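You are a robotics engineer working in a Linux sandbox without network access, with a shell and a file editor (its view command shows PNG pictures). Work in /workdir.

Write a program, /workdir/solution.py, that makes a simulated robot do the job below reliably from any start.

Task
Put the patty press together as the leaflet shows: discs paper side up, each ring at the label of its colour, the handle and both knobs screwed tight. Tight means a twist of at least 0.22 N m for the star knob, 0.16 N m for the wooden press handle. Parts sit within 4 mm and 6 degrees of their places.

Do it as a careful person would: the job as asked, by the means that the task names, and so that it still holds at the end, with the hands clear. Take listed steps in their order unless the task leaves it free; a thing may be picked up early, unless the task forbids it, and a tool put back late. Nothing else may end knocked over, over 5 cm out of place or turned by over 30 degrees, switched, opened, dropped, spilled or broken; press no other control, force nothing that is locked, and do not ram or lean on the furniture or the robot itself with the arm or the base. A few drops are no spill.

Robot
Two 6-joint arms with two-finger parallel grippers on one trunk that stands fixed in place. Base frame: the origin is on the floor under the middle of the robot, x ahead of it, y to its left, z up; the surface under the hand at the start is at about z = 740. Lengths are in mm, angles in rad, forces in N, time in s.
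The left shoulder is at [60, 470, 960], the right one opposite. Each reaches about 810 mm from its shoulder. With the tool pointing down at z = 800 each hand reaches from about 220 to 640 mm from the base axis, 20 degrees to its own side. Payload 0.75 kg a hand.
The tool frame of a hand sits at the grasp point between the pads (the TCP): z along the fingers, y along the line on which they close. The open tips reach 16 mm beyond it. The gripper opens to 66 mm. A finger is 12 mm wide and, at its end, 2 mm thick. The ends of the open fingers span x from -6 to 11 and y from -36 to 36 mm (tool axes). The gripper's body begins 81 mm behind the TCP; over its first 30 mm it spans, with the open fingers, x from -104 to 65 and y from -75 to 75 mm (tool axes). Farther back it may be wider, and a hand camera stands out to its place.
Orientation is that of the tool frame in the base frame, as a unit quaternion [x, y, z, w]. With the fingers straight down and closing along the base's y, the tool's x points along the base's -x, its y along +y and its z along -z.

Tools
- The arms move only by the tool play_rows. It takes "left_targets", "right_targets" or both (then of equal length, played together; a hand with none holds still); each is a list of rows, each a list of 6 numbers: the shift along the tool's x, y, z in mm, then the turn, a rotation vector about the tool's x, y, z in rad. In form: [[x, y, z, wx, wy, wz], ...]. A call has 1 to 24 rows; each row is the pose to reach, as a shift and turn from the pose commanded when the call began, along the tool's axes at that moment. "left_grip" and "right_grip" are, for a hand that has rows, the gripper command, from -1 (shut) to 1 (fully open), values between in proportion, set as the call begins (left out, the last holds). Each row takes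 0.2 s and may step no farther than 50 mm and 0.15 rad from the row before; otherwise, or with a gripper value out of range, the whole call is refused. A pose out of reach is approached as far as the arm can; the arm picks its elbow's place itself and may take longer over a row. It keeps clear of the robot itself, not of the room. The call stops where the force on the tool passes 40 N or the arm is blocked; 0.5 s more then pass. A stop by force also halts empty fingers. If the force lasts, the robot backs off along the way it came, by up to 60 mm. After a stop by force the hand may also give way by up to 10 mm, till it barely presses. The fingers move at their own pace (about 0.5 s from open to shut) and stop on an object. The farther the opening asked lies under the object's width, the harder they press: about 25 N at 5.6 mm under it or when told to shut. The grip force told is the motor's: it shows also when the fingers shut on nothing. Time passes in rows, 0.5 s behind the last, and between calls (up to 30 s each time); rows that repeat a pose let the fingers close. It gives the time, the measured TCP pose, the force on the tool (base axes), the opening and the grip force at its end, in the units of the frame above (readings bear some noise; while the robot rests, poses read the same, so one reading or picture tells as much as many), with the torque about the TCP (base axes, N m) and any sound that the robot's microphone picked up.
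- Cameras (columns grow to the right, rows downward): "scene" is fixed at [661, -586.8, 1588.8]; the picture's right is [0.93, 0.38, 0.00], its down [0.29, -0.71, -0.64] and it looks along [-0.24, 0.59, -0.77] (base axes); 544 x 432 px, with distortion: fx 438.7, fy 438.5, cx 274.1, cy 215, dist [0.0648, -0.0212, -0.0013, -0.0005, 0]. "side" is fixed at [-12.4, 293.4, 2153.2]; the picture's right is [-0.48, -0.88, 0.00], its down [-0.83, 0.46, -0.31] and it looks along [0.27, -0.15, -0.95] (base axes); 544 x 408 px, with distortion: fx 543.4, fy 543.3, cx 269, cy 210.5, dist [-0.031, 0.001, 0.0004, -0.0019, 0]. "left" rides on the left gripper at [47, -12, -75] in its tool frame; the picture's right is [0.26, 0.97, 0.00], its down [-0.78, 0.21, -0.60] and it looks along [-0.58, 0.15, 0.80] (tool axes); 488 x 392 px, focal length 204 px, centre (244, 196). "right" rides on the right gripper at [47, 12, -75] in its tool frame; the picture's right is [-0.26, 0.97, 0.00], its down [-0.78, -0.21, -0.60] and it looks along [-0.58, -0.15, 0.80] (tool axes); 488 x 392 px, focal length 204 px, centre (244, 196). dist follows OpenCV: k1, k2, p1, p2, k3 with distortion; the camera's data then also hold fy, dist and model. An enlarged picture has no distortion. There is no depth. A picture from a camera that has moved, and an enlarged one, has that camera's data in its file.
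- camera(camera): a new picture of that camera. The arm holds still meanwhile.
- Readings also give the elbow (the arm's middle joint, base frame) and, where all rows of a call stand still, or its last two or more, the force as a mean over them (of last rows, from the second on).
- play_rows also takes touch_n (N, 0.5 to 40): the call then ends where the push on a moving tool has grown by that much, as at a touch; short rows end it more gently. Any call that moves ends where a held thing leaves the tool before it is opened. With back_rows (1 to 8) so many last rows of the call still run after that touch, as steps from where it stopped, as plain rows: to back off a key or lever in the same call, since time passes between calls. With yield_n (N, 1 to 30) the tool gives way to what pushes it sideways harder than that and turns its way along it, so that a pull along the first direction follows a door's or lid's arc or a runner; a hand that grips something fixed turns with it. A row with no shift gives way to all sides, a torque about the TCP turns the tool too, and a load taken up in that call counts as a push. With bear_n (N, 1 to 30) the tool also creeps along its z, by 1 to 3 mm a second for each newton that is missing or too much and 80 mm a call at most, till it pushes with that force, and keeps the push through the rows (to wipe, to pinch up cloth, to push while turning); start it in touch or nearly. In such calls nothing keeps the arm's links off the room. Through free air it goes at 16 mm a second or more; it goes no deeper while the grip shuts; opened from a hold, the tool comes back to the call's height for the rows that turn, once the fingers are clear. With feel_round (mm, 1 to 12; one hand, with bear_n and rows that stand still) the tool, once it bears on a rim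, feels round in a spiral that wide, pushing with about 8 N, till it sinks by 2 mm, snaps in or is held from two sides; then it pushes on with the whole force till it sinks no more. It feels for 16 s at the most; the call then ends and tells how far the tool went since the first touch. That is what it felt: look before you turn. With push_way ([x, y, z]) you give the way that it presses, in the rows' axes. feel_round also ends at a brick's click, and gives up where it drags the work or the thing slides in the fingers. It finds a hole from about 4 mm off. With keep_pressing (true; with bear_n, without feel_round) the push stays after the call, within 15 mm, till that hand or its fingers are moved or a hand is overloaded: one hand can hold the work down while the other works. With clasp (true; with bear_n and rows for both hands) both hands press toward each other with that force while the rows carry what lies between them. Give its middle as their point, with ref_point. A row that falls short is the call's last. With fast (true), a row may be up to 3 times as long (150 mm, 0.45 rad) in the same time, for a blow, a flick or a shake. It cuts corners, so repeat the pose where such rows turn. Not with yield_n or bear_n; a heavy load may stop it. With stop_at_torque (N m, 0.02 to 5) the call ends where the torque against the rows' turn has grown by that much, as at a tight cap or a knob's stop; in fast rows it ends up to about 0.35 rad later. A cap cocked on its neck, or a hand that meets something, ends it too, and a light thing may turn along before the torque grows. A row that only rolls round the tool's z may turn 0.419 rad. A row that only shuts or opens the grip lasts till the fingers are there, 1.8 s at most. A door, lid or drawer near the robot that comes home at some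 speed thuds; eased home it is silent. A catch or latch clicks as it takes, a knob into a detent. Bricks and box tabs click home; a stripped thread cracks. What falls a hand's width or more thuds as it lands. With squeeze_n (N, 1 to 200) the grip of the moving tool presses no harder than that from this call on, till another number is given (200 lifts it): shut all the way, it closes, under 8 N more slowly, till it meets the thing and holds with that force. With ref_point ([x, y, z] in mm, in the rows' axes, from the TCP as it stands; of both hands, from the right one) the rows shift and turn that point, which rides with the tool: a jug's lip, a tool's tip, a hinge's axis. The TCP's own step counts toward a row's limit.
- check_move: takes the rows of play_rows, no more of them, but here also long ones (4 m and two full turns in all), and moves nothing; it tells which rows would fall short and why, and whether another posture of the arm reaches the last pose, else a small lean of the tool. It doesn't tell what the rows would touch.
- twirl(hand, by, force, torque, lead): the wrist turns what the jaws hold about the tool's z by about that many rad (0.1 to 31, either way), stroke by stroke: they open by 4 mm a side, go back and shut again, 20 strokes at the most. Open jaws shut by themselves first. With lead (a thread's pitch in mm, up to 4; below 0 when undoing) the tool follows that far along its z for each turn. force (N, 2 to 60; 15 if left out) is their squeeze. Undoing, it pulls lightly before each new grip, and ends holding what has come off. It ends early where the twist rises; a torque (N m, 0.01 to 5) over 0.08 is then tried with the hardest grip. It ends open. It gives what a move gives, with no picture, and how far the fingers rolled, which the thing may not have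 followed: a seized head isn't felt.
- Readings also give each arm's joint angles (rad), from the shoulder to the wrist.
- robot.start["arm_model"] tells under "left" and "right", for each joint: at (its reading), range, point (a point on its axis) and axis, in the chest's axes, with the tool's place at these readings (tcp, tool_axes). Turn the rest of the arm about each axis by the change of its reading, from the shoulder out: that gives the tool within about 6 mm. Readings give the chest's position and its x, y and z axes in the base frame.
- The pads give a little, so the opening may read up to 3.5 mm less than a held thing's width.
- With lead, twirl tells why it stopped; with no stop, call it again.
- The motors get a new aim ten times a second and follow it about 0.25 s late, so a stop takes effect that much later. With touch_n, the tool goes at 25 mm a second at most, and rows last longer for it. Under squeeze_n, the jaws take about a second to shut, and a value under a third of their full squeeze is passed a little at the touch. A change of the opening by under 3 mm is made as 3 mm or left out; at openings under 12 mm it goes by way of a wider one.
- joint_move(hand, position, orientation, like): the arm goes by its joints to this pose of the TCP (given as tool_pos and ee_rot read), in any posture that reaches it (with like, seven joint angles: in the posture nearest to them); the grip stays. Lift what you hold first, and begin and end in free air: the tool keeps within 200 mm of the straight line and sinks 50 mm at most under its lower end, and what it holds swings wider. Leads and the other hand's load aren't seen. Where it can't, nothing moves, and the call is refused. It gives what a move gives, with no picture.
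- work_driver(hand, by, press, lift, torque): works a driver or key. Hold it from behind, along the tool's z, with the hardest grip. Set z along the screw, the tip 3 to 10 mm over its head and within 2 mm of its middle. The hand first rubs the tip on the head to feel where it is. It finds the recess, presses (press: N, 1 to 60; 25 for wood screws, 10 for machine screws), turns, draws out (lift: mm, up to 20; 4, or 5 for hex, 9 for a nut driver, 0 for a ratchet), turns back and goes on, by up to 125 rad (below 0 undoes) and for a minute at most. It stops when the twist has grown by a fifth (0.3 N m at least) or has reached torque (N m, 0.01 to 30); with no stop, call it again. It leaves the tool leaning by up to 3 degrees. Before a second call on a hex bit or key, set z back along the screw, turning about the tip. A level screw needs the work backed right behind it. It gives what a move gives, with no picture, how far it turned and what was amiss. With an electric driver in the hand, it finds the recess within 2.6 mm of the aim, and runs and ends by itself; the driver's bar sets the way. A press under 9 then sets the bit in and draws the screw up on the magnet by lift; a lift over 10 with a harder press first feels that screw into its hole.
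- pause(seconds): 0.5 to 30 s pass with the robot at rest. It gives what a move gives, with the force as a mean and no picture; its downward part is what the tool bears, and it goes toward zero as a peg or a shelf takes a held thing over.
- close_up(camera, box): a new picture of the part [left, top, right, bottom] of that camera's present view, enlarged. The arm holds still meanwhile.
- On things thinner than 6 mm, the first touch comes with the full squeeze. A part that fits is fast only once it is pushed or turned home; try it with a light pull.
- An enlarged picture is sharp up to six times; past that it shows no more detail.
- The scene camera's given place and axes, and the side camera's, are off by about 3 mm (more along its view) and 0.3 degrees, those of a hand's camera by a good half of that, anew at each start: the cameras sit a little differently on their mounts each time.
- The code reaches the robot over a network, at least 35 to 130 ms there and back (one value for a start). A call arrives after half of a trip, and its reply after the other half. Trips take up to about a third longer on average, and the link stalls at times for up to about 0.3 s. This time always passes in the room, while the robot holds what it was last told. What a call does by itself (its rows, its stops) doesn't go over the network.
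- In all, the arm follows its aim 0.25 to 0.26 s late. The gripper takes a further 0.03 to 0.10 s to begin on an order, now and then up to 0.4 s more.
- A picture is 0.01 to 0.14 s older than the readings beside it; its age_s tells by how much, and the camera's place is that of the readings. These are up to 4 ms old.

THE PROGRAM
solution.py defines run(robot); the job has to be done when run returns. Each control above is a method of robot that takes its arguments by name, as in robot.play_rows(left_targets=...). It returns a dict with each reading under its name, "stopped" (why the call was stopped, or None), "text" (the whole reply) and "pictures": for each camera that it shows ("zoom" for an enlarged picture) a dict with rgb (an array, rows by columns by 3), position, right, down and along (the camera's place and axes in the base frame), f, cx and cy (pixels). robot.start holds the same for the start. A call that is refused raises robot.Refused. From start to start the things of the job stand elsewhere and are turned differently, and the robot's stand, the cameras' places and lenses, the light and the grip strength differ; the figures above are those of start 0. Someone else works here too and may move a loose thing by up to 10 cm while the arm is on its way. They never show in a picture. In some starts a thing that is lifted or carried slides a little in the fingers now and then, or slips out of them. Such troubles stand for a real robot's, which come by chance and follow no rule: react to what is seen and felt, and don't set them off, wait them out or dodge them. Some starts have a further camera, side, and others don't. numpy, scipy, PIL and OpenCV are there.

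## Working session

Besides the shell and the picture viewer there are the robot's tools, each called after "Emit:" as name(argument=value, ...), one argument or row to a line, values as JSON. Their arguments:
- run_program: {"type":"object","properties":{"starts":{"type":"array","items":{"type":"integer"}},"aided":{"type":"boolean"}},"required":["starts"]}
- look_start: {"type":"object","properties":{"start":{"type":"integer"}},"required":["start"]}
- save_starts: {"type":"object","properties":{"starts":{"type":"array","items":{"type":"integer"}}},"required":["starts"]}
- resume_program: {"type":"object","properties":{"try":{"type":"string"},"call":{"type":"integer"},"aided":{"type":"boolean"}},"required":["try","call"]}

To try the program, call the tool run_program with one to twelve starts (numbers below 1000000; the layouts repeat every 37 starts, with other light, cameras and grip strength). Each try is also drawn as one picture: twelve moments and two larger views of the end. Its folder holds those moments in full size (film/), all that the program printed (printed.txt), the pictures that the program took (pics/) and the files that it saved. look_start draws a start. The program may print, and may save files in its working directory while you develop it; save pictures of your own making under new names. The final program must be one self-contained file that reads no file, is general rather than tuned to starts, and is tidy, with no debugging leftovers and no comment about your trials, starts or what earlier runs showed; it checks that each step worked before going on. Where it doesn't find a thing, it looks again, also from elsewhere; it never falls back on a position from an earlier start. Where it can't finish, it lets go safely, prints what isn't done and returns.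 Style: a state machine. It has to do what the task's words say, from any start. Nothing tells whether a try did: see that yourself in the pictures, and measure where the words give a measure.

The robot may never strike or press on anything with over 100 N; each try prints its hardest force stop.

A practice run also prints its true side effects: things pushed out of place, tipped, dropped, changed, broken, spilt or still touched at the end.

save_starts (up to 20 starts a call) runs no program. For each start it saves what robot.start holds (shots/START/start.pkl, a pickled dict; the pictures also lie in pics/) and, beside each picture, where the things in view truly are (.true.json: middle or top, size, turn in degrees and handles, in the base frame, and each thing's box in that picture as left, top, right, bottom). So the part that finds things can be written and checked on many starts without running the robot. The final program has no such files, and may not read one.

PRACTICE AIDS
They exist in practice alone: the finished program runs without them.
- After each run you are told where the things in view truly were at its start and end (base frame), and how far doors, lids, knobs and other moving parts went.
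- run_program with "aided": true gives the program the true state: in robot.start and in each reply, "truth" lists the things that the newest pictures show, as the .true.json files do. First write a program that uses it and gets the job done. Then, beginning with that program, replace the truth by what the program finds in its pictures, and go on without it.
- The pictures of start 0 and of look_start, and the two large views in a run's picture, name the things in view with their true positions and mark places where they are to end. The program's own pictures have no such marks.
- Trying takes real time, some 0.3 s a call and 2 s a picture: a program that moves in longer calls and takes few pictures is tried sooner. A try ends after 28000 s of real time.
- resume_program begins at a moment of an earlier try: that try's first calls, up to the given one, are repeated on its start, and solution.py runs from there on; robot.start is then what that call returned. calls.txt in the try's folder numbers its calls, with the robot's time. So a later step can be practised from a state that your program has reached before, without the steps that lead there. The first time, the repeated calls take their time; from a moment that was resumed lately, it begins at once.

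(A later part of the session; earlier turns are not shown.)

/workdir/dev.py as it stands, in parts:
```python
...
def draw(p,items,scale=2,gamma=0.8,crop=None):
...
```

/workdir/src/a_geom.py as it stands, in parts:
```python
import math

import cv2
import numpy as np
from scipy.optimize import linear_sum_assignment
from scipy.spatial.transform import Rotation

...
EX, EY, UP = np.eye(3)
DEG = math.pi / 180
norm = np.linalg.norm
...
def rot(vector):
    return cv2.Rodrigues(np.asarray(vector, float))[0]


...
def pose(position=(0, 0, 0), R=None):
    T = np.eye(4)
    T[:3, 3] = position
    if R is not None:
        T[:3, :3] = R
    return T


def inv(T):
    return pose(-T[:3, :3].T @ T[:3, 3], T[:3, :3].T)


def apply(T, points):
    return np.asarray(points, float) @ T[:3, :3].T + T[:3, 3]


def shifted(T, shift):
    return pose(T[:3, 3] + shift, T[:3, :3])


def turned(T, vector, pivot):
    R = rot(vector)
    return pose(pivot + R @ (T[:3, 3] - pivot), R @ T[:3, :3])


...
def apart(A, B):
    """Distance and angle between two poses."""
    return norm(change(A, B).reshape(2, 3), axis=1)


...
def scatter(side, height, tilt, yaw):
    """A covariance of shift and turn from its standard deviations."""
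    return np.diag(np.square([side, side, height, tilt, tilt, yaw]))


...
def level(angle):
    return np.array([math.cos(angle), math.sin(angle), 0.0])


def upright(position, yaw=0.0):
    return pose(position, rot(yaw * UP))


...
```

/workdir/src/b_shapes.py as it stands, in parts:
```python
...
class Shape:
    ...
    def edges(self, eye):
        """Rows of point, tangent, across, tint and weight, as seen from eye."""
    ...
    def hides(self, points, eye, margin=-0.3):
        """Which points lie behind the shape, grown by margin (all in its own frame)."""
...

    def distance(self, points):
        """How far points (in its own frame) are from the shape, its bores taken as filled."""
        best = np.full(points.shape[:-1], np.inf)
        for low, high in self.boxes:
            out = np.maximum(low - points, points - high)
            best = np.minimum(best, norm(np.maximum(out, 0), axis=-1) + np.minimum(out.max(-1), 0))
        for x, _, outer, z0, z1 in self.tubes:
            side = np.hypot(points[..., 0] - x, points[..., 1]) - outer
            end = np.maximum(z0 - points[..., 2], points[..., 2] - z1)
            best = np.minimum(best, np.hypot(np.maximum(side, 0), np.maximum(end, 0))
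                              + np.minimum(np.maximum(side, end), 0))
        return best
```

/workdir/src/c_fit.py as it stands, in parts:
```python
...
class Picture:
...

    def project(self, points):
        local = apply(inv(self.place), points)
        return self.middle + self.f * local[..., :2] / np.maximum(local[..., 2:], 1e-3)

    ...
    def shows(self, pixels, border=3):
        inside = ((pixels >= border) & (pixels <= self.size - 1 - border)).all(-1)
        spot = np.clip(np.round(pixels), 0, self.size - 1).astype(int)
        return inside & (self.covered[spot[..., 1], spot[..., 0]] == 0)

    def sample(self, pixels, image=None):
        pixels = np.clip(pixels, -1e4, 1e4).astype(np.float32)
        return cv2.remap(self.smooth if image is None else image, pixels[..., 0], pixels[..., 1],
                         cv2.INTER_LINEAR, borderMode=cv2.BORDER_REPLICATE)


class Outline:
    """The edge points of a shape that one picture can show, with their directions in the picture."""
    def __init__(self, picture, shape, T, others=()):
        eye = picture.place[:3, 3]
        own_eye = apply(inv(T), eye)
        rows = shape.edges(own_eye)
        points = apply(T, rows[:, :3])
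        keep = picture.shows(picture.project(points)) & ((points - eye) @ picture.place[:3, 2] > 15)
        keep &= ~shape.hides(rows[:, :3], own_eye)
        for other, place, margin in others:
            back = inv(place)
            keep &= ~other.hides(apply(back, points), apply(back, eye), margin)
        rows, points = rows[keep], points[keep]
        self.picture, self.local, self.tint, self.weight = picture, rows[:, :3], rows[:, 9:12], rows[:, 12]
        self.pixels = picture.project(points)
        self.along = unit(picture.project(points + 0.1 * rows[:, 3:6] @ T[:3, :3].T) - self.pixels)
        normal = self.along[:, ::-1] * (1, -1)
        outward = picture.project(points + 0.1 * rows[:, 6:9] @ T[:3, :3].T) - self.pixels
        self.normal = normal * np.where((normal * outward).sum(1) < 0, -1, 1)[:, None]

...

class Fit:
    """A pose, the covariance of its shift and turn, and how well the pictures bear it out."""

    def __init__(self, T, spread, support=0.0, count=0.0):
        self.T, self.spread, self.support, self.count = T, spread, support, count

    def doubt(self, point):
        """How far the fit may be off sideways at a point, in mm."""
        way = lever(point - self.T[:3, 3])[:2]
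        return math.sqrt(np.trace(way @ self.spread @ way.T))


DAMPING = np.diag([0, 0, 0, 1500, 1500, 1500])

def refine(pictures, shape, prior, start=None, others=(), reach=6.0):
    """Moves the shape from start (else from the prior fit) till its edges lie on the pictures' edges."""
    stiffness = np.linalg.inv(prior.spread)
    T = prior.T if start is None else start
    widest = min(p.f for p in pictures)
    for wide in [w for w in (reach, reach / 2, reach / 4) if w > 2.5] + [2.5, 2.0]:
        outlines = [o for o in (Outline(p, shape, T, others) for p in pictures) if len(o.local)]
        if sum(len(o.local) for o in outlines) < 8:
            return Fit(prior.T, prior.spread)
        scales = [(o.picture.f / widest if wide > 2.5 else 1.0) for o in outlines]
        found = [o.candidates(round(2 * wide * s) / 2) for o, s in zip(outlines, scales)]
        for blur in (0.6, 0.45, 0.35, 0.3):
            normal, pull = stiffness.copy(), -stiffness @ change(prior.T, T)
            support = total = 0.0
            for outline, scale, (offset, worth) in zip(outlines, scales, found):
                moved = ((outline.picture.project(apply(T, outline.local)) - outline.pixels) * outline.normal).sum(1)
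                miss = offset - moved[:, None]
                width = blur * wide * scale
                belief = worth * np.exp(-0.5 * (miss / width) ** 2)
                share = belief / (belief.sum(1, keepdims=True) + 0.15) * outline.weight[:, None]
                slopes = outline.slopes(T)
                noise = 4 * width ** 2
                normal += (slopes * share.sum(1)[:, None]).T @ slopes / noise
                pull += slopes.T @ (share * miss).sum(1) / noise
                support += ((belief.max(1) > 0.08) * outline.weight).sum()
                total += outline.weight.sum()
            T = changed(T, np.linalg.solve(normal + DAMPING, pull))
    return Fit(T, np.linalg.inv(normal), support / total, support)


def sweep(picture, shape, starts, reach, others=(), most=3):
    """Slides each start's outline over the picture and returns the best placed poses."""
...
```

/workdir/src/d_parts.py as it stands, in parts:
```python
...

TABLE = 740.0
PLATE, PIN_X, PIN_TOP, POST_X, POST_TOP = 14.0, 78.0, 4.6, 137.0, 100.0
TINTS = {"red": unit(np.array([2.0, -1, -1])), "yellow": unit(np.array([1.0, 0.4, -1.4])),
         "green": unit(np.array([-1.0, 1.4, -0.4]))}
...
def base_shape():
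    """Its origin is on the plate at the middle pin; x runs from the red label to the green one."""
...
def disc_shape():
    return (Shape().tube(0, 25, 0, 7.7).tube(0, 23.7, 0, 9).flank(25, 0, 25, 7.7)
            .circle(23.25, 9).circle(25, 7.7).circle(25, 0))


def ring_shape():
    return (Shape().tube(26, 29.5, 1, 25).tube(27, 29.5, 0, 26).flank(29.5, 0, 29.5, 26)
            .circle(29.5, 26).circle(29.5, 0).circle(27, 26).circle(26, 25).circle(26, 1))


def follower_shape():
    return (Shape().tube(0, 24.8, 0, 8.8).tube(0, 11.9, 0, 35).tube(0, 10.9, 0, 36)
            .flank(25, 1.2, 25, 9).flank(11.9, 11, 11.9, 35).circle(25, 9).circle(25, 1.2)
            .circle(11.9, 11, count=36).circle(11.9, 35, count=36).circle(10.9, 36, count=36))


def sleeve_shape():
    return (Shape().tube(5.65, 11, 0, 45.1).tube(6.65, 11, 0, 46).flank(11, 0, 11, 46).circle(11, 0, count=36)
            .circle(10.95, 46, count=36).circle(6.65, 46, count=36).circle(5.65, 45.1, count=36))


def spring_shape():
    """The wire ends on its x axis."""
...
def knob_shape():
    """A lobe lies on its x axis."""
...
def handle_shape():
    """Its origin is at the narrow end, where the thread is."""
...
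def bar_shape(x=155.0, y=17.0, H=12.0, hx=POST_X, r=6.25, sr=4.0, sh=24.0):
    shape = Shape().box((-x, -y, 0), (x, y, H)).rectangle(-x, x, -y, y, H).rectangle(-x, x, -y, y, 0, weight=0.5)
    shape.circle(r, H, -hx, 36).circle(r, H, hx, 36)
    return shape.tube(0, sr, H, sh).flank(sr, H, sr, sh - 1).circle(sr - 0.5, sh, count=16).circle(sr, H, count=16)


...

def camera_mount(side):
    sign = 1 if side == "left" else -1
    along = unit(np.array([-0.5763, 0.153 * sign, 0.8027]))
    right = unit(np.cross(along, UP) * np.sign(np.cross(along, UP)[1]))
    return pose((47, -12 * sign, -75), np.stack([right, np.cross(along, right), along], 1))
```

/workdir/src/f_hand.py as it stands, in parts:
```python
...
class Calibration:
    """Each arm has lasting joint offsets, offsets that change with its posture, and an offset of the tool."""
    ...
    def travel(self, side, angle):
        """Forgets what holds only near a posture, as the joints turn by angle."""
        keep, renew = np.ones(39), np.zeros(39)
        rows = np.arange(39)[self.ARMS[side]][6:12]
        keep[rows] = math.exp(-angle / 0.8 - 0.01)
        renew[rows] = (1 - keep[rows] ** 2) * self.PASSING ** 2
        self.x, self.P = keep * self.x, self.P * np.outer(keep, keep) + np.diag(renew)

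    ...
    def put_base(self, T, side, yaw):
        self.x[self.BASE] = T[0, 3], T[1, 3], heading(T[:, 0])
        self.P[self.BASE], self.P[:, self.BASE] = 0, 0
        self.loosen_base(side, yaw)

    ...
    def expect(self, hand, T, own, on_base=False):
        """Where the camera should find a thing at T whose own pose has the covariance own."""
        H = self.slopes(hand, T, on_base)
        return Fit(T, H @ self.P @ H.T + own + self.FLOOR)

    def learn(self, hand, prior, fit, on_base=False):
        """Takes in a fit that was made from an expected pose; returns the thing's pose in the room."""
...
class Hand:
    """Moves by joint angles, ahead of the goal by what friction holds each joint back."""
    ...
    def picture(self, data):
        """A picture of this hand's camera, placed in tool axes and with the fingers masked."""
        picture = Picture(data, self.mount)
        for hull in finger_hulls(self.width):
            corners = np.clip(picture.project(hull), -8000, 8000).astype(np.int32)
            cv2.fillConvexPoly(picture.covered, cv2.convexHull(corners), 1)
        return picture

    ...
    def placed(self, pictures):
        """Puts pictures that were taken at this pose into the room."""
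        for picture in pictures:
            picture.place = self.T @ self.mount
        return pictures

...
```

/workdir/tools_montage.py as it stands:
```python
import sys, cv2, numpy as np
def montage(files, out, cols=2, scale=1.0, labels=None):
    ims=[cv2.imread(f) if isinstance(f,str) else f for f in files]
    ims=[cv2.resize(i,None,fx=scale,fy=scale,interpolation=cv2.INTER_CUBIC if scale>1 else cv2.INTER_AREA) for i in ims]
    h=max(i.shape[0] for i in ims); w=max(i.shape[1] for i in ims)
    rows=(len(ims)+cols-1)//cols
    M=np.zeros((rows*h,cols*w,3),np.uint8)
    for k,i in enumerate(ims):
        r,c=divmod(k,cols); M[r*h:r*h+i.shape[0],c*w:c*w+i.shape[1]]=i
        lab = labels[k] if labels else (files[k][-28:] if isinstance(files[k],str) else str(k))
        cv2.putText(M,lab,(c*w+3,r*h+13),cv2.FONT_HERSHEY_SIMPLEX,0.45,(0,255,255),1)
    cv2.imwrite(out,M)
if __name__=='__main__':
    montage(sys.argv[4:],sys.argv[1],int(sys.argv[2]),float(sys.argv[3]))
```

View /workdir/tmp/m.png

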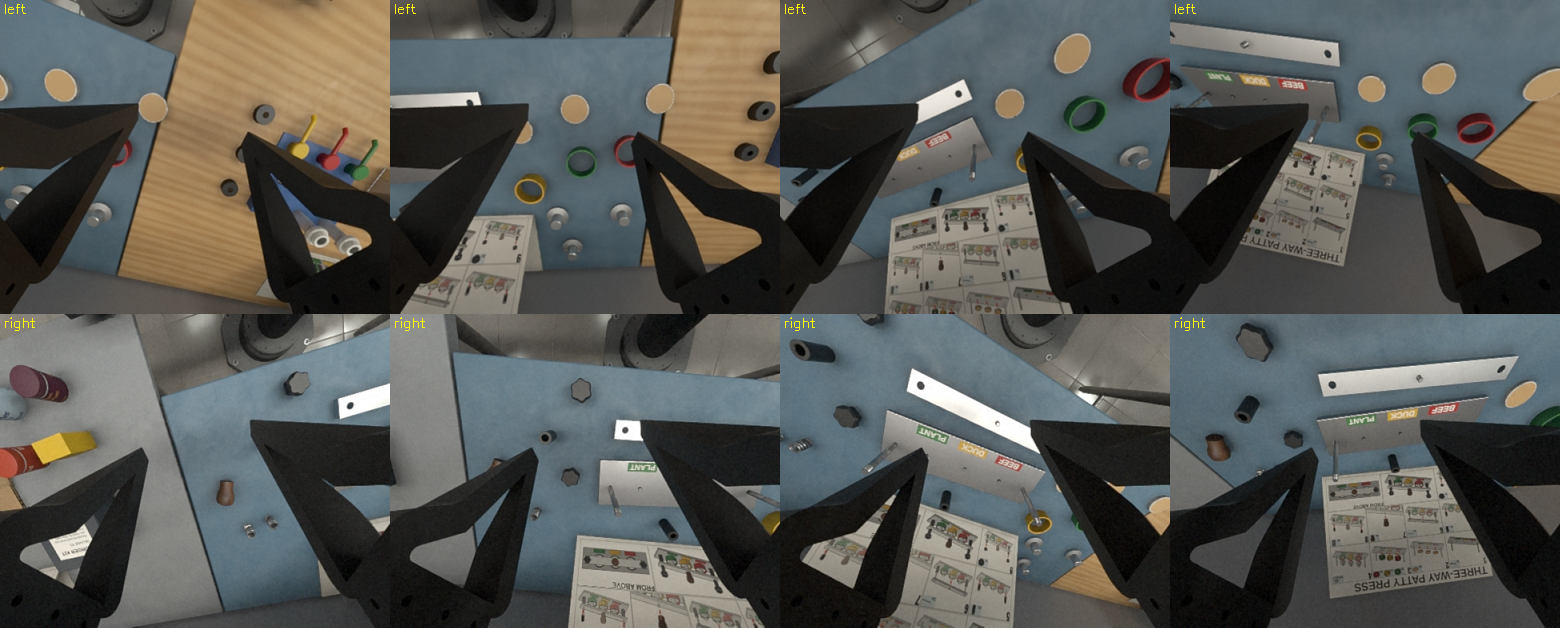

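```bash
cd /workdir; python3 - <<'E'
s=open('src/b_shapes.py').read()
i=s.index("    def distance(self")
s=s[:i]+'''    def skin(self, spacing):
        """Points all over the surface."""
        def steps(low, high):
            return np.linspace(low, high, max(2, math.ceil((high - low) / spacing) + 1))

        points = []
        for low, high in self.boxes:
            grid = np.stack(np.meshgrid(*map(steps, low, high)), -1).reshape(-1, 3)
            points.append(grid[((grid == low) | (grid == high)).any(1)])
        for x, inner, outer, z0, z1 in self.tubes:
            ends = [(radius, z) for radius in steps(inner, outer)[:-1] for z in (z0, z1)]
            for radius, z in ends + [(outer, z) for z in steps(z0, z1)]:
                angle = steps(0, 2 * math.pi * radius)[1:] / max(radius, 1e-6)
                points.append(np.stack([x + radius * np.cos(angle), radius * np.sin(angle), z + 0 * angle], 1))
        return np.vstack(points)
'''
open('src/b_shapes.py','w').write(s)
E
cat > src/g_find.py <<'E'

# ---------------------------------------------------------------------------
# Finding things in pictures
# ---------------------------------------------------------------------------

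class Chart:
    """The directions of a picture's edges, laid flat on a level plane."""

    def __init__(self, picture, height, coarse=1.0):
        eye = picture.place[:3, 3]
        self.cell = coarse * (eye[2] - height) / 190
        reach = 1.7 * (eye[2] - height)
        self.origin = np.maximum(eye[:2] - reach, REGION[0])
        xs, ys = map(np.arange, self.origin, np.minimum(eye[:2] + reach, REGION[1]), [self.cell] * 2)
        pixels = picture.project(np.stack(np.broadcast_arrays(xs, ys[:, None], height), -1))
        flat = picture.sample(pixels, cv2.GaussianBlur(picture.smooth, (0, 0), 0.4 * coarse))
        dx, dy = (cv2.Sobel(flat, cv2.CV_32F, *d, scale=0.125) for d in ((1, 0), (0, 1)))
        share = picture.shows(pixels, 2) / ((dx * dx + dy * dy).sum(2) + 14)
        self.fields = [cv2.GaussianBlur((f.sum(2) * share).astype(np.float32), (0, 0), 0.6)
                       for f in (dx * dx - dy * dy, 2 * dx * dy)]

    def match(self, points, tangents):
        """How well edge points, given from a middle, fit at each cell."""
        cells = np.round(points[:, :2] / self.cell).astype(int)
        half = np.abs(cells).max(0)
        angle = 2 * np.arctan2(tangents[:, 0], -tangents[:, 1])
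        score = 0
        for field, part in zip(self.fields, (np.cos(angle), np.sin(angle))):
            kernel = np.zeros(2 * half[::-1] + 1, np.float32)
            np.add.at(kernel, tuple((cells + half).T[::-1]), part / len(cells))
            score = score + cv2.filter2D(field, -1, kernel, borderType=cv2.BORDER_CONSTANT)
        return score


def guesses(picture, shape, rest, yaws, height, most, coarse=1.0, least=0.3):
    """Poses, rest shifted and turned by one of yaws, at which the edges near a height seem to be in the picture."""
    eye = apply(inv(rest), rest[:3, 3] + 3000 * UP)
    rows = shape.edges(eye)
    rows = rows[~shape.hides(rows[:, :3], eye) & (np.abs(apply(rest, rows[:, :3])[:, 2] - height) < 5)]
    chart = Chart(picture, height, coarse)
    poses = [upright((0, 0, 0), yaw) @ rest for yaw in yaws]
    scores = np.array([chart.match(apply(T, rows[:, :3]), rows[:, 3:6] @ T[:3, :3].T) for T in poses])
    best = scores.max(0)
    window = np.ones((2 * round(8 / chart.cell) + 1,) * 2)
    peaks = sorted(np.argwhere((best > least) & (best >= cv2.dilate(best, window))), key=lambda p: -best[tuple(p)])
    return [shifted(poses[scores[:, row, column].argmax()], (*(chart.origin + chart.cell * np.array([column, row])), 0))
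            for row, column in peaks[:most]]


def search(pictures, shape, prior, starts=(), others=(), reach=12.0):
    """The best fit within about reach pixels of the unenlarged picture from any start."""
    starts = sweep(pictures[0], shape, list(starts) or [prior.T], reach * pictures[0].f / WIDE_F, others)
    return max((refine(pictures, shape, prior, T, others, 8.0) for T in [prior.T] + starts), key=lambda f: f.count)


def colour_of(picture, points, shape, T, others=()):
    """Brightness, warmth and greenness, against the table's, of the surface points that the picture shows."""
    eye = picture.place[:3, 3]
    world = apply(T, points[~shape.hides(points, apply(inv(T), eye))])
    for other, place, margin in others:
        world = world[~other.hides(apply(inv(place), world), apply(inv(place), eye), margin)]
    pixels = picture.project(world)
    pixels = pixels[picture.shows(pixels)]
    if len(pixels) == 0:
        return np.full(3, np.nan)
    red, green, blue = np.log((picture.sample(pixels[None])[0] + 4) / picture.table).T
    return np.median([(red + green + blue) / 3, red - blue, green - (red + blue) / 2], axis=1)
E
python3 - <<'E'
s=open('/workdir/src/d_parts.py').read()
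s=s.replace("TABLE = 740.0\n","TABLE = 740.0\nREGION = np.array([(150, -700), (900, 700)])\n")
s=s.replace("def camera_mount","WIDE_F, WIDE_SIZE = 204.1, np.array([488, 392])\n\n\ndef camera_mount")
open('/workdir/src/d_parts.py','w').write(s)
E
cat > exp/off.py <<'E'
from dev import *
import time
class Fake:
    def __init__(s,start): s.start=start
def load(run):
    L=pickle.load(open(run+'/log.pkl','rb')); st=pickle.load(open(run+'/start.pkl','rb')); cal=Calibration(); H={s:Hand(Fake(st),s,cal) for s in('left','right')}
    return L,st,cal,H
def at(H,e):
    h=H[e['cam']]; h.calibration.travel(h.side,norm(h.q-e['q'])); h.q=e['q']; h.mount=e['mount']; h.width=e['width']; return h,h.placed([h.picture(e['data'])])[0]
STARTS=(0,1,2,4,5,6,7,8,9,13,15,16)
def true_base(st):
    b=[t for t in st['truth'] if 'base' in t['name']][0]; return upright((*b['centre'][:2],754),b['yaw']*DEG)@pose((0,8,0))
E
cat > exp/t23.py <<'E'
from off import *
S=base_shape()
for n in STARTS:
    L,st,cal,H=load(f'runs/014_start{n}'); B=true_base(st); out=[]; t=time.time()
    for e in [e for e in L if e['cam']!='scene' and e['data']['f']<300]:
        h,p=at(H,e)
        g=guesses(p,S,pose((0,0,754)),np.arange(0,360,4)*DEG,754,6,2.2,.15)
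        best=None
        for k,T in enumerate(g):
          for T in (T,T@upright((0,-16,0),math.pi)):
            prior=cal.expect(h,T,scatter(8,.2,.001,.06)); f=refine([p],S,prior,None,(),10)
            if best is None or f.count>best[0].count: best=f,k
        if best: f,k=best; out.append('%d:%.2f/%3d %3.0f,%3.0f'%(k,f.support,f.count,*(apart(f.T,B)*[1,57])))
        else: out.append('-')
    print(n,'|'.join(out),'%.1f'%(time.time()-t))
E
./py exp/t23.py
```

```text
0 1:0.49/240 656,171|1:0.40/171 239,170|3:0.99/344   6,  3|0:0.97/443   9,  3|0:0.30/158 524, 95|1:0.38/177 349, 94|1:0.99/344   9,  2|0:0.99/442   8,  2 5.5
1 1:0.48/235 657,176|1:0.44/169 589,  2|4:0.41/216 262,  8|0:0.98/363  25,  6|1:0.32/162 526, 90|0:0.52/263 421, 79|0:1.00/321   8,  2|0:0.99/520  11,  2 5.4
2 0:0.46/243 618,169|4:0.43/198 238,101|0:0.95/317  23,  4|0:0.94/382  16,  2|2:0.32/161 555, 84|5:0.42/209 280, 96|1:0.95/439  10,  2|0:0.89/358  15,  3 5.4
4 2:0.47/231 632,175|4:0.38/192 261,100|3:0.95/503  13,  3|0:0.90/306  11,  2|4:0.32/173 515, 93|3:0.42/204 277, 87|0:0.90/411   3,  2|0:0.85/353   4,  2 5.5
5 4:0.47/239 615,174|5:0.39/144 211,  2|0:0.97/463  14,  2|0:0.91/362  10,  1|4:0.31/164 536, 90|1:0.54/190 176,  3|0:0.86/437  17,  2|5:0.75/257  17,  1 5.4
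6 5:0.46/232 676,167|0:0.45/216 275,113|0:0.92/313  20,  6|2:0.71/296  25,  7|4:0.34/171 525, 92|0:0.59/299 194,  4|0:0.98/499  11,  3|0:0.94/398   9,  3 6.4
7 2:0.44/238 622,173|1:0.45/220 335, 93|2:0.56/299 186,  3|0:0.99/514  14,  3|3:0.23/123 509, 87|0:0.44/213 298,101|0:0.99/294  10,  3|0:0.98/508   9,  1 6.3
8 0:0.48/244 695,  8|1:0.36/193 413, 79|4:0.56/298 198,169|0:0.87/198  14,  2|5:0.31/148 541,102|2:0.59/188 198,164|1:0.97/502   7,  3|0:0.94/389   5,  3 6.0
9 0:0.53/261 711,178|1:0.34/185 439, 89|0:0.94/311   3,  1|0:0.91/189   6,  1|2:0.32/172 371, 92|1:0.56/301 177,  2|1:0.99/518  10,  2|0:0.95/379   9,  1 6.1
13 3:0.47/239 698,  4|1:0.47/228 309, 79|2:0.99/313  10,  2|0:0.95/444  14,  3|2:0.33/160 535, 96|3:0.44/221 328, 81|0:0.98/394   9,  6|1:0.91/487  12,  7 5.9
15 2:0.46/240 787,167|2:0.44/174 334, 56|0:0.52/279 168, 11|0:0.34/181 296, 43|4:0.38/154 419,108|0:0.99/291   8,  5|0:0.99/496  18,  5|1:0.99/527  17,  6 5.7
16 0:0.41/206 705, 10|3:0.29/151 297, 11|4:0.54/291 266,169|0:0.99/353  12,  5|1:0.28/141 590, 79|2:0.32/158 123,167|5:0.97/361   9,  5|0:0.92/473  10,  4 5.7
```

```bash
cd /workdir; python3 - <<'E'
s=open('src/c_fit.py').read()
s=s.replace('''    def project(self, points):''','''    @functools.cached_property
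    def table(self):
        """The colour of the blue table top in this picture's light."""
        colours = self.smooth[::4, ::4].reshape(-1, 3) + 4
        blue = (colours[:, 2] > 1.2 * colours[:, 0]) & (colours[:, 1] > 1.1 * colours[:, 0])
        return np.median(colours[blue], axis=0) if blue.sum() > 50 else np.array([85.0, 108.0, 125.0])

    def project(self, points):''')
open('src/c_fit.py','w').write(s)
s=open('src/a_geom.py').read()
s=s.replace("import math\n","import functools\nimport math\nfrom dataclasses import dataclass, field\nfrom enum import Enum, auto\n")
s=s.replace("from scipy.optimize import linear_sum_assignment\n","")
open('src/a_geom.py','w').write(s)
E
cat > exp/t24.py <<'E'
from off import *
S=base_shape(); OUT={}
for n in STARTS:
    L,st,cal,H=load(f'runs/014_start{n}'); B=true_base(st); known=False; pics=[]; out=[]
    es=[e for e in L if e['cam']!='scene' and e['data']['f']<300][::-1]
    for e in es:
        h,p=at(H,e)
        if not known:
            best=None
            for T in guesses(p,S,pose((0,0,754)),np.arange(0,360,4)*DEG,754,8,2.2,.15):
              for T in (T,T@upright((0,-16,0),math.pi)):
                f=refine([p],S,cal.expect(h,T,scatter(8,.2,.001,.06)),None,(),10)
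                if best is None or f.support*f.count>best.support*best.count: best=f
            if best.support>.72: cal.put_base(best.T,10,.05); known=True
        if known:
            prior=cal.expect(h,cal.base,scatter(.01,.2,.001,.0001),True); eye=p.place
            f=search([p],S,prior,[turned(prior.T,a*DEG*eye[:3,2],eye[:3,3]) for a in (-6,-3,0,3,6)],(),30)
            if f.support>.7 and f.count>100: cal.learn(h,prior,f,True)
            out.append('%.2f/%3d %3.0f'%(f.support,f.count,apart(cal.base,B)[0]))
        h.placed([p]); pics.append(p)
    print(n,'|'.join(out)); OUT[n]=pics,st['truth'],cal.base
pickle.dump(OUT,open('tmp/survey.pkl','wb'))
E
./py exp/t24.py
```

```text
0 0.99/442   5|0.99/344   3|1.00/ 37   3|0.00/  0   3|0.97/444   3|0.99/343   3|1.00/ 15   3|0.00/  0   3
1 0.99/520   9|1.00/321   8|0.99/151   8|1.00/ 20   8|0.98/360   8|0.99/184  10|1.00/ 15  10|0.00/  0  10
2 0.87/352  13|0.95/440  12|0.99/128  12|0.00/  0  12|0.95/387   7|0.95/317   4|0.00/  0   4|0.00/  0   4
4 0.85/354   7|0.89/405   7|0.91/111   7|0.00/  0   7|0.90/309   6|0.95/500   3|0.98/109   3|0.00/  0   3
5 0.85/293  18|0.88/442  17|0.99/106  17|0.00/  0  17|0.91/362   9|0.97/463   9|0.98/102   9|0.00/  0   9
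6 0.93/397   7|0.98/500   7|0.99/213   7|0.00/  0   7|0.88/375   3|0.91/310   5|0.00/  0   5|0.00/  0   5
7 0.98/508   3|0.99/294   4|1.00/ 16   4|0.00/  0   4|0.99/512   1|0.99/272   2|1.00/ 12   2|0.00/  0   2
8 0.95/393   9|0.98/509   7|1.00/194   7|1.00/ 68   7|0.85/192   7|0.91/248   6|0.00/  0   6|0.00/  0   6
9 0.95/380   7|0.99/516   5|1.00/258   5|0.00/  0   5|0.92/191   6|0.94/311   6|0.00/  0   6|0.00/  0   6
13 0.96/516  10|0.99/398   8|0.99/110   8|0.99/ 45   8|0.97/452   4|0.99/314   3|1.00/ 11   3|0.00/  0   3
15 0.99/527  15|0.99/499   8|0.99/290   8|0.99/ 68   8|0.99/158   4|0.91/ 89   4|0.00/  0   4|0.00/  0   4
16 0.92/474   8|0.96/360   5|1.00/102   4|0.95/ 37   4|0.99/352   4|0.99/241   4|1.00/121   4|0.00/  0   4
```

```bash
cd /workdir; cat > exp/t25.py <<'E'
from off import *
OUT=pickle.load(open('tmp/survey.pkl','rb'))
K={'disc':(disc_shape(),9,[0]),'ring':(ring_shape(),26,[0]),'follower':(follower_shape(),9,[0]),'sleeve':(sleeve_shape(),46,[0]),'spring':(spring_shape(),29,[0]),'knob':(knob_shape(),21,np.arange(0,60,15)*DEG),'bar':(bar_shape(),12,np.arange(0,180,3)*DEG)}
SK={k:v[0].skin(5) for k,v in K.items()}
rows={}; t0=time.time()
for n,(pics,truth,B) in OUT.items():
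    seen={}
    for i,p in enumerate(pics):
        for k,(S,hh,yaws) in K.items():
            for rank,T in enumerate(guesses(p,S,pose((0,0,740)),yaws,740+hh,8 if k!='bar' else 3,1 if k!='bar' else 2,.22)):
                f=refine([p],S,Fit(T,scatter(3,2.5,.01,.05)),None,(),4 if k!='bar' else 7)
                t=min(truth,key=lambda t:norm(np.array(t['centre'][:2])-f.T[:2,3])); d=norm(np.array(t['centre'][:2])-f.T[:2,3])
                ok=d<22 and k in t['name'].split(); c=colour_of(p,SK[k],S,f.T); full=len(S.edges(apply(inv(f.T),p.place[:3,3]))); 
                vis=len(Outline(p,S,f.T).local)/max(1,(~S.hides(S.edges(apply(inv(f.T),p.place[:3,3]))[:,:3],apply(inv(f.T),p.place[:3,3]))).sum())
                rows.setdefault((k,t['name'] if ok else 'false'),[]).append((f.support,f.count,vis,rank,d,*c,n,i,*f.T[:2,3]))
                if ok and f.support>.6: seen[id(t)]=seen.get(id(t),0)+1
    print(n,[(t['name'],t['centre']) for t in truth[1:] if id(t) not in seen],[seen.get(id(t),0) for t in truth[1:]])
print(time.time()-t0); pickle.dump(rows,open('tmp/rows.pkl','wb'))
for k,v in sorted(rows.items()):
    v=np.array(v)[:,:8]; print(k,len(v)); print('   ',' | '.join('%.2f %.2f %.2f'%tuple(c) for c in np.nanpercentile(v,[3,50,97],axis=0).T))
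E
./py exp/t25.py
```

```text
0 [] [2, 2, 3, 2, 4, 3, 2, 3, 1, 5, 4, 1, 4, 1, 2]
1 [('press follower', [635.0, 199.0, 758.0])] [1, 4, 0, 2, 3, 3, 2, 4, 4, 3, 4, 2, 3, 2, 2]
2 [('lifter disc', [269.0, 218.0, 744.0]), ('press follower', [681.0, 214.0, 758.0])] [0, 3, 3, 5, 3, 0, 2, 3, 3, 4, 4, 1, 4, 2, 4]
4 [] [3, 4, 4, 2, 5, 4, 2, 3, 2, 4, 4, 1, 3, 1, 2]
5 [] [4, 3, 2, 4, 3, 4, 2, 3, 3, 4, 2, 3, 2, 1, 3]
6 [('press follower', [751.0, 232.0, 758.0])] [3, 3, 0, 4, 3, 2, 3, 3, 5, 4, 4, 1, 3, 2, 3]
7 [('press follower', [679.0, 302.0, 758.0])] [4, 4, 3, 2, 4, 0, 2, 3, 2, 4, 3, 3, 2, 1, 4]
8 [] [3, 4, 4, 4, 5, 4, 2, 3, 2, 3, 3, 1, 2, 2, 3]
9 [] [3, 3, 2, 4, 4, 2, 3, 3, 1, 5, 3, 1, 3, 1, 3]
13 [('press spring', [540.0, -357.0, 755.0])] [4, 4, 3, 2, 4, 2, 3, 3, 3, 4, 4, 1, 4, 0, 2]
15 [] [3, 3, 3, 4, 3, 3, 2, 3, 3, 4, 2, 1, 2, 2, 2]
16 [] [4, 4, 3, 3, 4, 3, 3, 3, 2, 4, 3, 1, 3, 1, 2]
110.288015127182
('bar', 'false') 240
    0.32 0.54 0.76 | 118.00 197.00 288.16 | 0.72 1.00 1.00 | 0.00 1.00 2.00 | 24.05 86.19 288.26 | -0.36 0.10 0.72 | -0.02 0.36 1.12 | -0.05 -0.02 0.07
('bar', 'press bar') 48
    0.73 0.99 1.00 | 161.14 261.25 387.97 | 0.43 0.73 1.00 | 0.00 0.00 2.00 | 1.77 6.47 20.21 | 0.32 0.63 0.95 | 0.30 0.35 0.39 | -0.05 -0.04 -0.03
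('disc', 'false') 668
    0.36 0.64 0.95 | 59.00 115.00 170.00 | 0.58 1.00 1.00 | 0.00 4.00 7.00 | 2.48 83.89 360.11 | -0.84 -0.12 0.47 | 0.02 0.44 1.48 | -0.45 -0.02 0.40
('disc', 'lifter disc') 100
    0.91 0.99 1.00 | 95.85 179.50 186.00 | 0.58 1.00 1.00 | 0.00 1.00 5.03 | 1.19 4.50 10.36 | 0.25 0.38 0.46 | 0.46 0.53 0.86 | -0.03 -0.02 0.02
('follower', 'false') 669
    0.32 0.53 0.78 | 60.04 114.00 172.00 | 0.58 1.00 1.00 | 0.00 4.00 7.00 | 1.97 51.18 367.64 | -0.79 -0.13 0.47 | 0.03 0.46 1.45 | -0.46 -0.01 0.42
('follower', 'press follower') 99
    0.41 0.96 1.00 | 72.76 210.00 228.06 | 0.67 1.00 1.00 | 0.00 3.00 7.00 | 1.88 6.11 20.27 | -0.27 0.03 0.62 | 0.24 0.30 0.38 | -0.04 -0.04 -0.01
('knob', 'false') 730
    0.39 0.60 0.88 | 69.00 111.00 163.00 | 0.74 1.00 1.00 | 0.00 4.00 7.00 | 4.85 106.58 333.25 | -0.95 -0.07 0.80 | 0.01 0.44 1.27 | -0.21 -0.02 0.21
('knob', 'star knob') 38
    0.42 0.88 1.00 | 77.77 165.00 196.67 | 0.76 1.00 1.00 | 0.00 0.00 3.00 | 1.55 6.47 19.44 | -0.77 -0.44 -0.20 | 0.02 0.21 0.29 | -0.04 -0.03 -0.00
('ring', 'false') 620
    0.26 0.52 0.79 | 76.00 152.00 237.43 | 0.59 1.00 1.00 | 0.00 4.00 7.00 | 4.27 99.18 354.09 | -0.32 0.04 0.41 | -0.02 0.21 1.00 | -0.04 -0.01 0.04
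('ring', 'green mould ring') 47
    0.48 0.92 0.99 | 102.52 280.00 310.48 | 0.58 1.00 1.00 | 0.00 2.00 5.62 | 1.52 5.67 20.18 | -0.87 -0.56 -0.14 | 0.00 0.04 0.19 | -0.00 0.31 0.42
('ring', 'red mould ring') 51
    0.50 0.95 1.00 | 108.50 245.00 308.50 | 0.42 1.00 1.00 | 0.00 2.00 6.00 | 1.70 5.84 21.01 | -0.78 -0.62 -0.09 | 0.01 0.96 1.21 | -0.51 -0.42 -0.00
('ring', 'yellow mould ring') 50
    0.53 0.96 0.99 | 115.70 292.50 303.53 | 0.40 1.00 1.00 | 0.00 0.00 6.53 | 1.37 5.71 19.07 | -0.59 -0.33 -0.10 | 0.05 1.08 1.43 | -0.00 0.15 0.26
('sleeve', 'false') 685
    0.31 0.55 0.77 | 51.00 96.00 134.00 | 0.89 1.00 1.00 | 0.00 4.00 7.00 | 9.25 100.38 318.69 | -0.68 0.04 0.88 | -0.03 0.40 0.99 | -0.08 -0.02 0.05
('sleeve', 'stop sleeve') 83
    0.41 0.98 1.00 | 71.92 164.00 174.00 | 0.78 1.00 1.00 | 0.00 0.00 5.00 | 1.77 5.87 17.81 | -1.11 -0.82 -0.07 | -0.05 -0.01 0.15 | -0.02 -0.00 0.01
('spring', 'false') 735
    0.34 0.65 0.88 | 54.40 108.80 146.99 | 0.99 1.00 1.00 | 0.00 4.00 7.00 | 6.78 102.71 324.47 | -1.14 -0.06 0.88 | -0.03 0.39 0.96 | -0.08 -0.03 0.04
('spring', 'press spring') 33
    0.67 0.91 1.00 | 111.18 150.40 165.65 | 0.99 1.00 1.00 | 1.00 3.00 6.04 | 1.38 7.21 17.95 | -0.47 -0.22 0.45 | 0.01 0.22 0.31 | -0.04 -0.03 -0.00
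```

```bash
cd /workdir; cat >> src/d_parts.py <<'E'


@dataclass(eq=False)
class Kind:
    """A kind of part. Its origin is at its foot, and z is up when it stands as it does in the press."""
    name: str
    shape: Shape
    radius: float
    height: float
    rim: float              # height of the edges that stand out from above
    grip: float             # height at which the pads take it
    width: float            # across the jaws
    looks: tuple            # ranges of brightness, warmth and greenness against the table
    yaws: tuple = (0.0,)    # turns about z that look different

    def __post_init__(self):
        self.skin = self.shape.skin(5.0)


STEEL = ((-0.6, 1.5), (0.1, 0.52), (-0.12, 0.08))
DISC = Kind("disc", disc_shape(), 25, 9, 9, 5.5, 50, ((-0.1, 0.9), (0.45, 1.2), (-0.12, 0.12)))
RINGS = {colour: Kind(colour + " ring", ring_shape(), 29.5, 26, 26, 17, 59, looks) for colour, looks in (
    ("red", ((-1.4, 0.2), (0.45, 2.2), (-1.2, -0.2))),
    ("yellow", ((-1.1, 0.5), (0.6, 2.2), (0.03, 0.6))),
    ("green", ((-1.4, 0.2), (-0.3, 0.45), (0.14, 0.9))))}
FOLLOWER = Kind("follower", follower_shape(), 25, 36, 9, 26, 24, STEEL)
SLEEVE = Kind("sleeve", sleeve_shape(), 11, 46, 46, 33, 22, ((-1.8, -0.4), (-0.2, 0.35), (-0.1, 0.1)))
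BAR = Kind("bar", bar_shape(), 17, 24, 12, 6.5, 34, STEEL, tuple(np.arange(0, 180, 3) * DEG))
HANDLE = Kind("handle", handle_shape(), 18.2, 49, 38, 34, 36, ((-1.2, 0.3), (0.5, 1.5), (-0.25, 0.03)))
SPRING = Kind("spring", spring_shape(), 9.3, 30, 29, 18, 18.5, ((-0.9, 1.0), (0.03, 0.45), (-0.1, 0.08)),
              tuple(np.arange(0, 360, 90) * DEG))
KNOB = Kind("knob", knob_shape(), 19, 24, 21, 16, 33, ((-1.4, 0.0), (0.0, 0.42), (-0.1, 0.08)),
            tuple(np.arange(0, 60, 12) * DEG))
BASE = Kind("base", base_shape(), 0, POST_TOP, 0, 0, 0, STEEL, tuple(np.arange(0, 360, 4) * DEG))
E
cat > src/h_world.py <<'E'

# ---------------------------------------------------------------------------
# What is known of the table
# ---------------------------------------------------------------------------

@dataclass(eq=False)
class Thing:
    """A loose part; merit tells how well it was seen."""
    kind: Kind
    T: np.ndarray
    merit: float = 1.0

    @property
    def middle(self):
        return apply(self.T, (0, 0, self.kind.height / 2))

    @property
    def stands(self):
        return self.T[2, 2] > 0.9

    def overlaps(self, other):
        a, b = (thing.T @ pose((0, 0, thing.kind.height / 2)) for thing in (self, other))
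        spines = [apply(T, np.linspace(-140, 140, 29)[:, None] * EX * (thing.kind is BAR))[:, :2]
                  for T, thing in ((a, self), (b, other))]
        return norm(spines[0][:, None] - spines[1], axis=2).min() < max(0.8 * (self.kind.radius + other.kind.radius), 22)


def lying(kind):
    """The pose of a part on its side at the origin, for those that can lie."""
    rise = 8.5 * DEG if kind is HANDLE else 0.0
    height = 16.3 if kind is HANDLE else kind.radius
    return pose((0, 0, TABLE + height), rot((math.pi / 2 - rise) * EY)) @ pose((0, 0, -kind.height / 2))


def rests(kind, fallen):
    """Ways in which a part may be met with: pose, turns about the vertical, height of its plainest edges."""
    standing = (pose((0, 0, TABLE)), kind.yaws if kind in (BAR, KNOB) else (0.0,), TABLE + kind.rim)
    on_side = (lying(kind), np.arange(0, 360 if kind is HANDLE else 180, 15) * DEG, TABLE + kind.radius)
    if kind is HANDLE:
        return [on_side, standing]
    return [standing, on_side] if fallen and kind in (SLEEVE, SPRING) else [standing]


def on_table(picture, thing):
    """Whether the picture has the part's colour on it and the bare table round it."""
    kind, T = thing.kind, thing.T
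    colour = np.median(colours_at(picture, kind.skin, kind.shape, T), axis=0)
    if not all(low < value < high for value, (low, high) in zip(colour, kind.looks)):
        return False
    shadow = apply(T, kind.skin)[:, :2]
    ways = np.array([level(angle)[:2] for angle in np.arange(0, 360, 10) * DEG])
    fringe = np.c_[shadow[(shadow @ ways.T).argmax(0)] + 7 * ways, np.full(len(ways), TABLE)]
    if kind is BAR:
        fringe = apply(T, [(x, y, 0) for x in range(-150, 151, 15) for y in (-24, 24)])
    return is_table(colours_at(picture, apply(inv(T), fringe), kind.shape, T)).mean() > 0.42


def sightings(picture, kinds, fallen):
    """The parts of these kinds that a wide picture shows on the table, best first."""
    found = []
    for kind in kinds:
        coarse = 2.0 if kind is BAR else 1.0
        for rest, yaws, height in rests(kind, fallen):
            starts = guesses(picture, kind.shape, rest, yaws, height, 30, coarse, 0.2)
            for T in [T for T in starts if on_table(picture, Thing(kind, T))][:6]:
                fit = refine([picture], kind.shape, Fit(T, scatter(3, 2, 0.01, 0.08)), None, (), 4 * coarse)
                sharp = picture.f / norm(fit.T[:3, 3] - picture.place[:3, 3])
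                thing = Thing(kind, fit.T, fit.support ** 3 * fit.shown * math.sqrt(sharp))
                if fit.support > 0.75 and fit.shown > 0.5 and on_table(picture, thing):
                    found.append(thing)
    kept = []
    for thing in sorted(found, key=lambda t: -t.merit * t.kind.radius ** 0.15):
        if not any(thing.overlaps(other) for other in kept):
            kept.append(thing)
    return kept
E
python3 - <<'E'
s=open('/workdir/src/g_find.py').read()
i=s.index("def colour_of")
s=s[:i]+'''def colours_at(picture, points, shape, T):
    """Brightness, warmth and greenness, against the table's, at a shape's points as far as they are in view."""
    pixels = picture.project(apply(T, points[~shape.hides(points, apply(inv(T), picture.place[:3, 3]))]))
    pixels = pixels[picture.shows(pixels)]
    if len(pixels) == 0:
        return np.full((1, 3), np.nan)
    red, green, blue = np.log((picture.sample(pixels[None])[0] + 4) / picture.table).T
    return np.stack([(red + green + blue) / 3, red - blue, green - (red + blue) / 2], 1)


def is_table(colours):
    return (np.abs(colours) < (0.55, 0.13, 0.07)).all(-1)
'''
s=s.replace('''def guesses(picture, shape, rest, yaws, height, most, coarse=1.0, least=0.3):''','''def guesses(picture, shape, rest, yaws, height, most, coarse, least):''')
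s=s.replace("chart = Chart(picture, height, coarse)","chart = chart_of(picture, height, coarse)").replace("def guesses(","chart_of = functools.lru_cache(maxsize=12)(Chart)\n\n\ndef guesses(").replace("+ 14)","+ 25)")
open('/workdir/src/g_find.py','w').write(s)
s=open('/workdir/src/c_fit.py').read()
s=s.replace('''        keep = picture.shows(picture.project(points)) & ((points - eye) @ picture.place[:3, 2] > 15)
        keep &= ~shape.hides(rows[:, :3], own_eye)
''','''        keep = ~shape.hides(rows[:, :3], own_eye)
        self.whole = rows[keep, 12].sum()
        keep &= picture.shows(picture.project(points)) & ((points - eye) @ picture.place[:3, 2] > 15)
''')
i=s.index("class Fit:"); j=s.index("DAMPING =")
s=s[:i]+'''@dataclass
class Fit:
    """A pose with the covariance of its shift and turn."""
    T: np.ndarray
    spread: np.ndarray
    support: float = 0.0    # share of the edge points in view that lie on an edge of the picture
    count: float = 0.0      # number of those
    shown: float = 0.0      # share of the edge points that are in view


'''+s[j:]
s=s.replace("return Fit(T, np.linalg.inv(normal), support / total, support)","return Fit(T, np.linalg.inv(normal), support / total, support, total / sum(o.whole for o in outlines))")
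open('/workdir/src/c_fit.py','w').write(s)
E
cat > exp/t25.py <<'E'
from off import *
OUT=pickle.load(open('tmp/survey.pkl','rb'))
KINDS=[DISC,*RINGS.values(),FOLLOWER,SLEEVE,BAR,HANDLE,SPRING,KNOB]
t0=time.time(); ims=[]; names=[]
for n,(pics,truth,B) in OUT.items():
    seen={}; odd=[]
    for i,p in enumerate(pics):
        for th in sightings(p,KINDS,False):
            t=min(truth,key=lambda t:norm(np.array(t['centre'][:2])-th.middle[:2])); d=norm(np.array(t['centre'][:2])-th.middle[:2])
            if d<22 and all(w in t['name'].split() for w in th.kind.name.split()): seen.setdefault(id(t),[]).append(th.merit)
            else:
                odd.append('%s%d(%d,%d)%.2f'%(th.kind.name[:4],i,*th.middle[:2],th.merit))
                if th.kind not in(HANDLE,KNOB) or th.merit<.3: ims.append(draw(p,[(th.kind.shape,th.T)],3,crop=200)); names.append('%d %s %.2f'%(n,th.kind.name,th.merit))
    print(n,[(t['name'],t['centre']) for t in truth[1:] if id(t) not in seen],''.join(str(len(seen.get(id(t),[]))) for t in truth[1:]),'%.2f'%min(max(v) for v in seen.values()),*odd)
print(time.time()-t0); montage(ims[:48],'tmp/m.png',8,.9,names[:48])
E
./py exp/t25.py
```

```text
Traceback (most recent call last):
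  File "/workdir/exp/t25.py", line 8, in <module>
    for th in sightings(p,KINDS,False):
              ~~~~~~~~~^^^^^^^^^^^^^^^
  File "/workdir/src/h_world.py", line 64, in sightings
    starts = guesses(picture, kind.shape, rest, yaws, height, 30, coarse, 0.2)
  File "/workdir/src/g_find.py", line 45, in guesses
    scores = np.array([chart.match(apply(T, rows[:, :3]), rows[:, 3:6] @ T[:3, :3].T) for T in poses])
                       ~~~~~~~~~~~^^^^^^^^^^^^^^^^^^^^^^^^^^^^^^^^^^^^^^^^^^^^^^^^^^^
  File "/workdir/src/g_find.py", line 25, in match
    half = np.abs(cells).max(0)
ValueError: zero-size array to reduction operation maximum which has no identity
```

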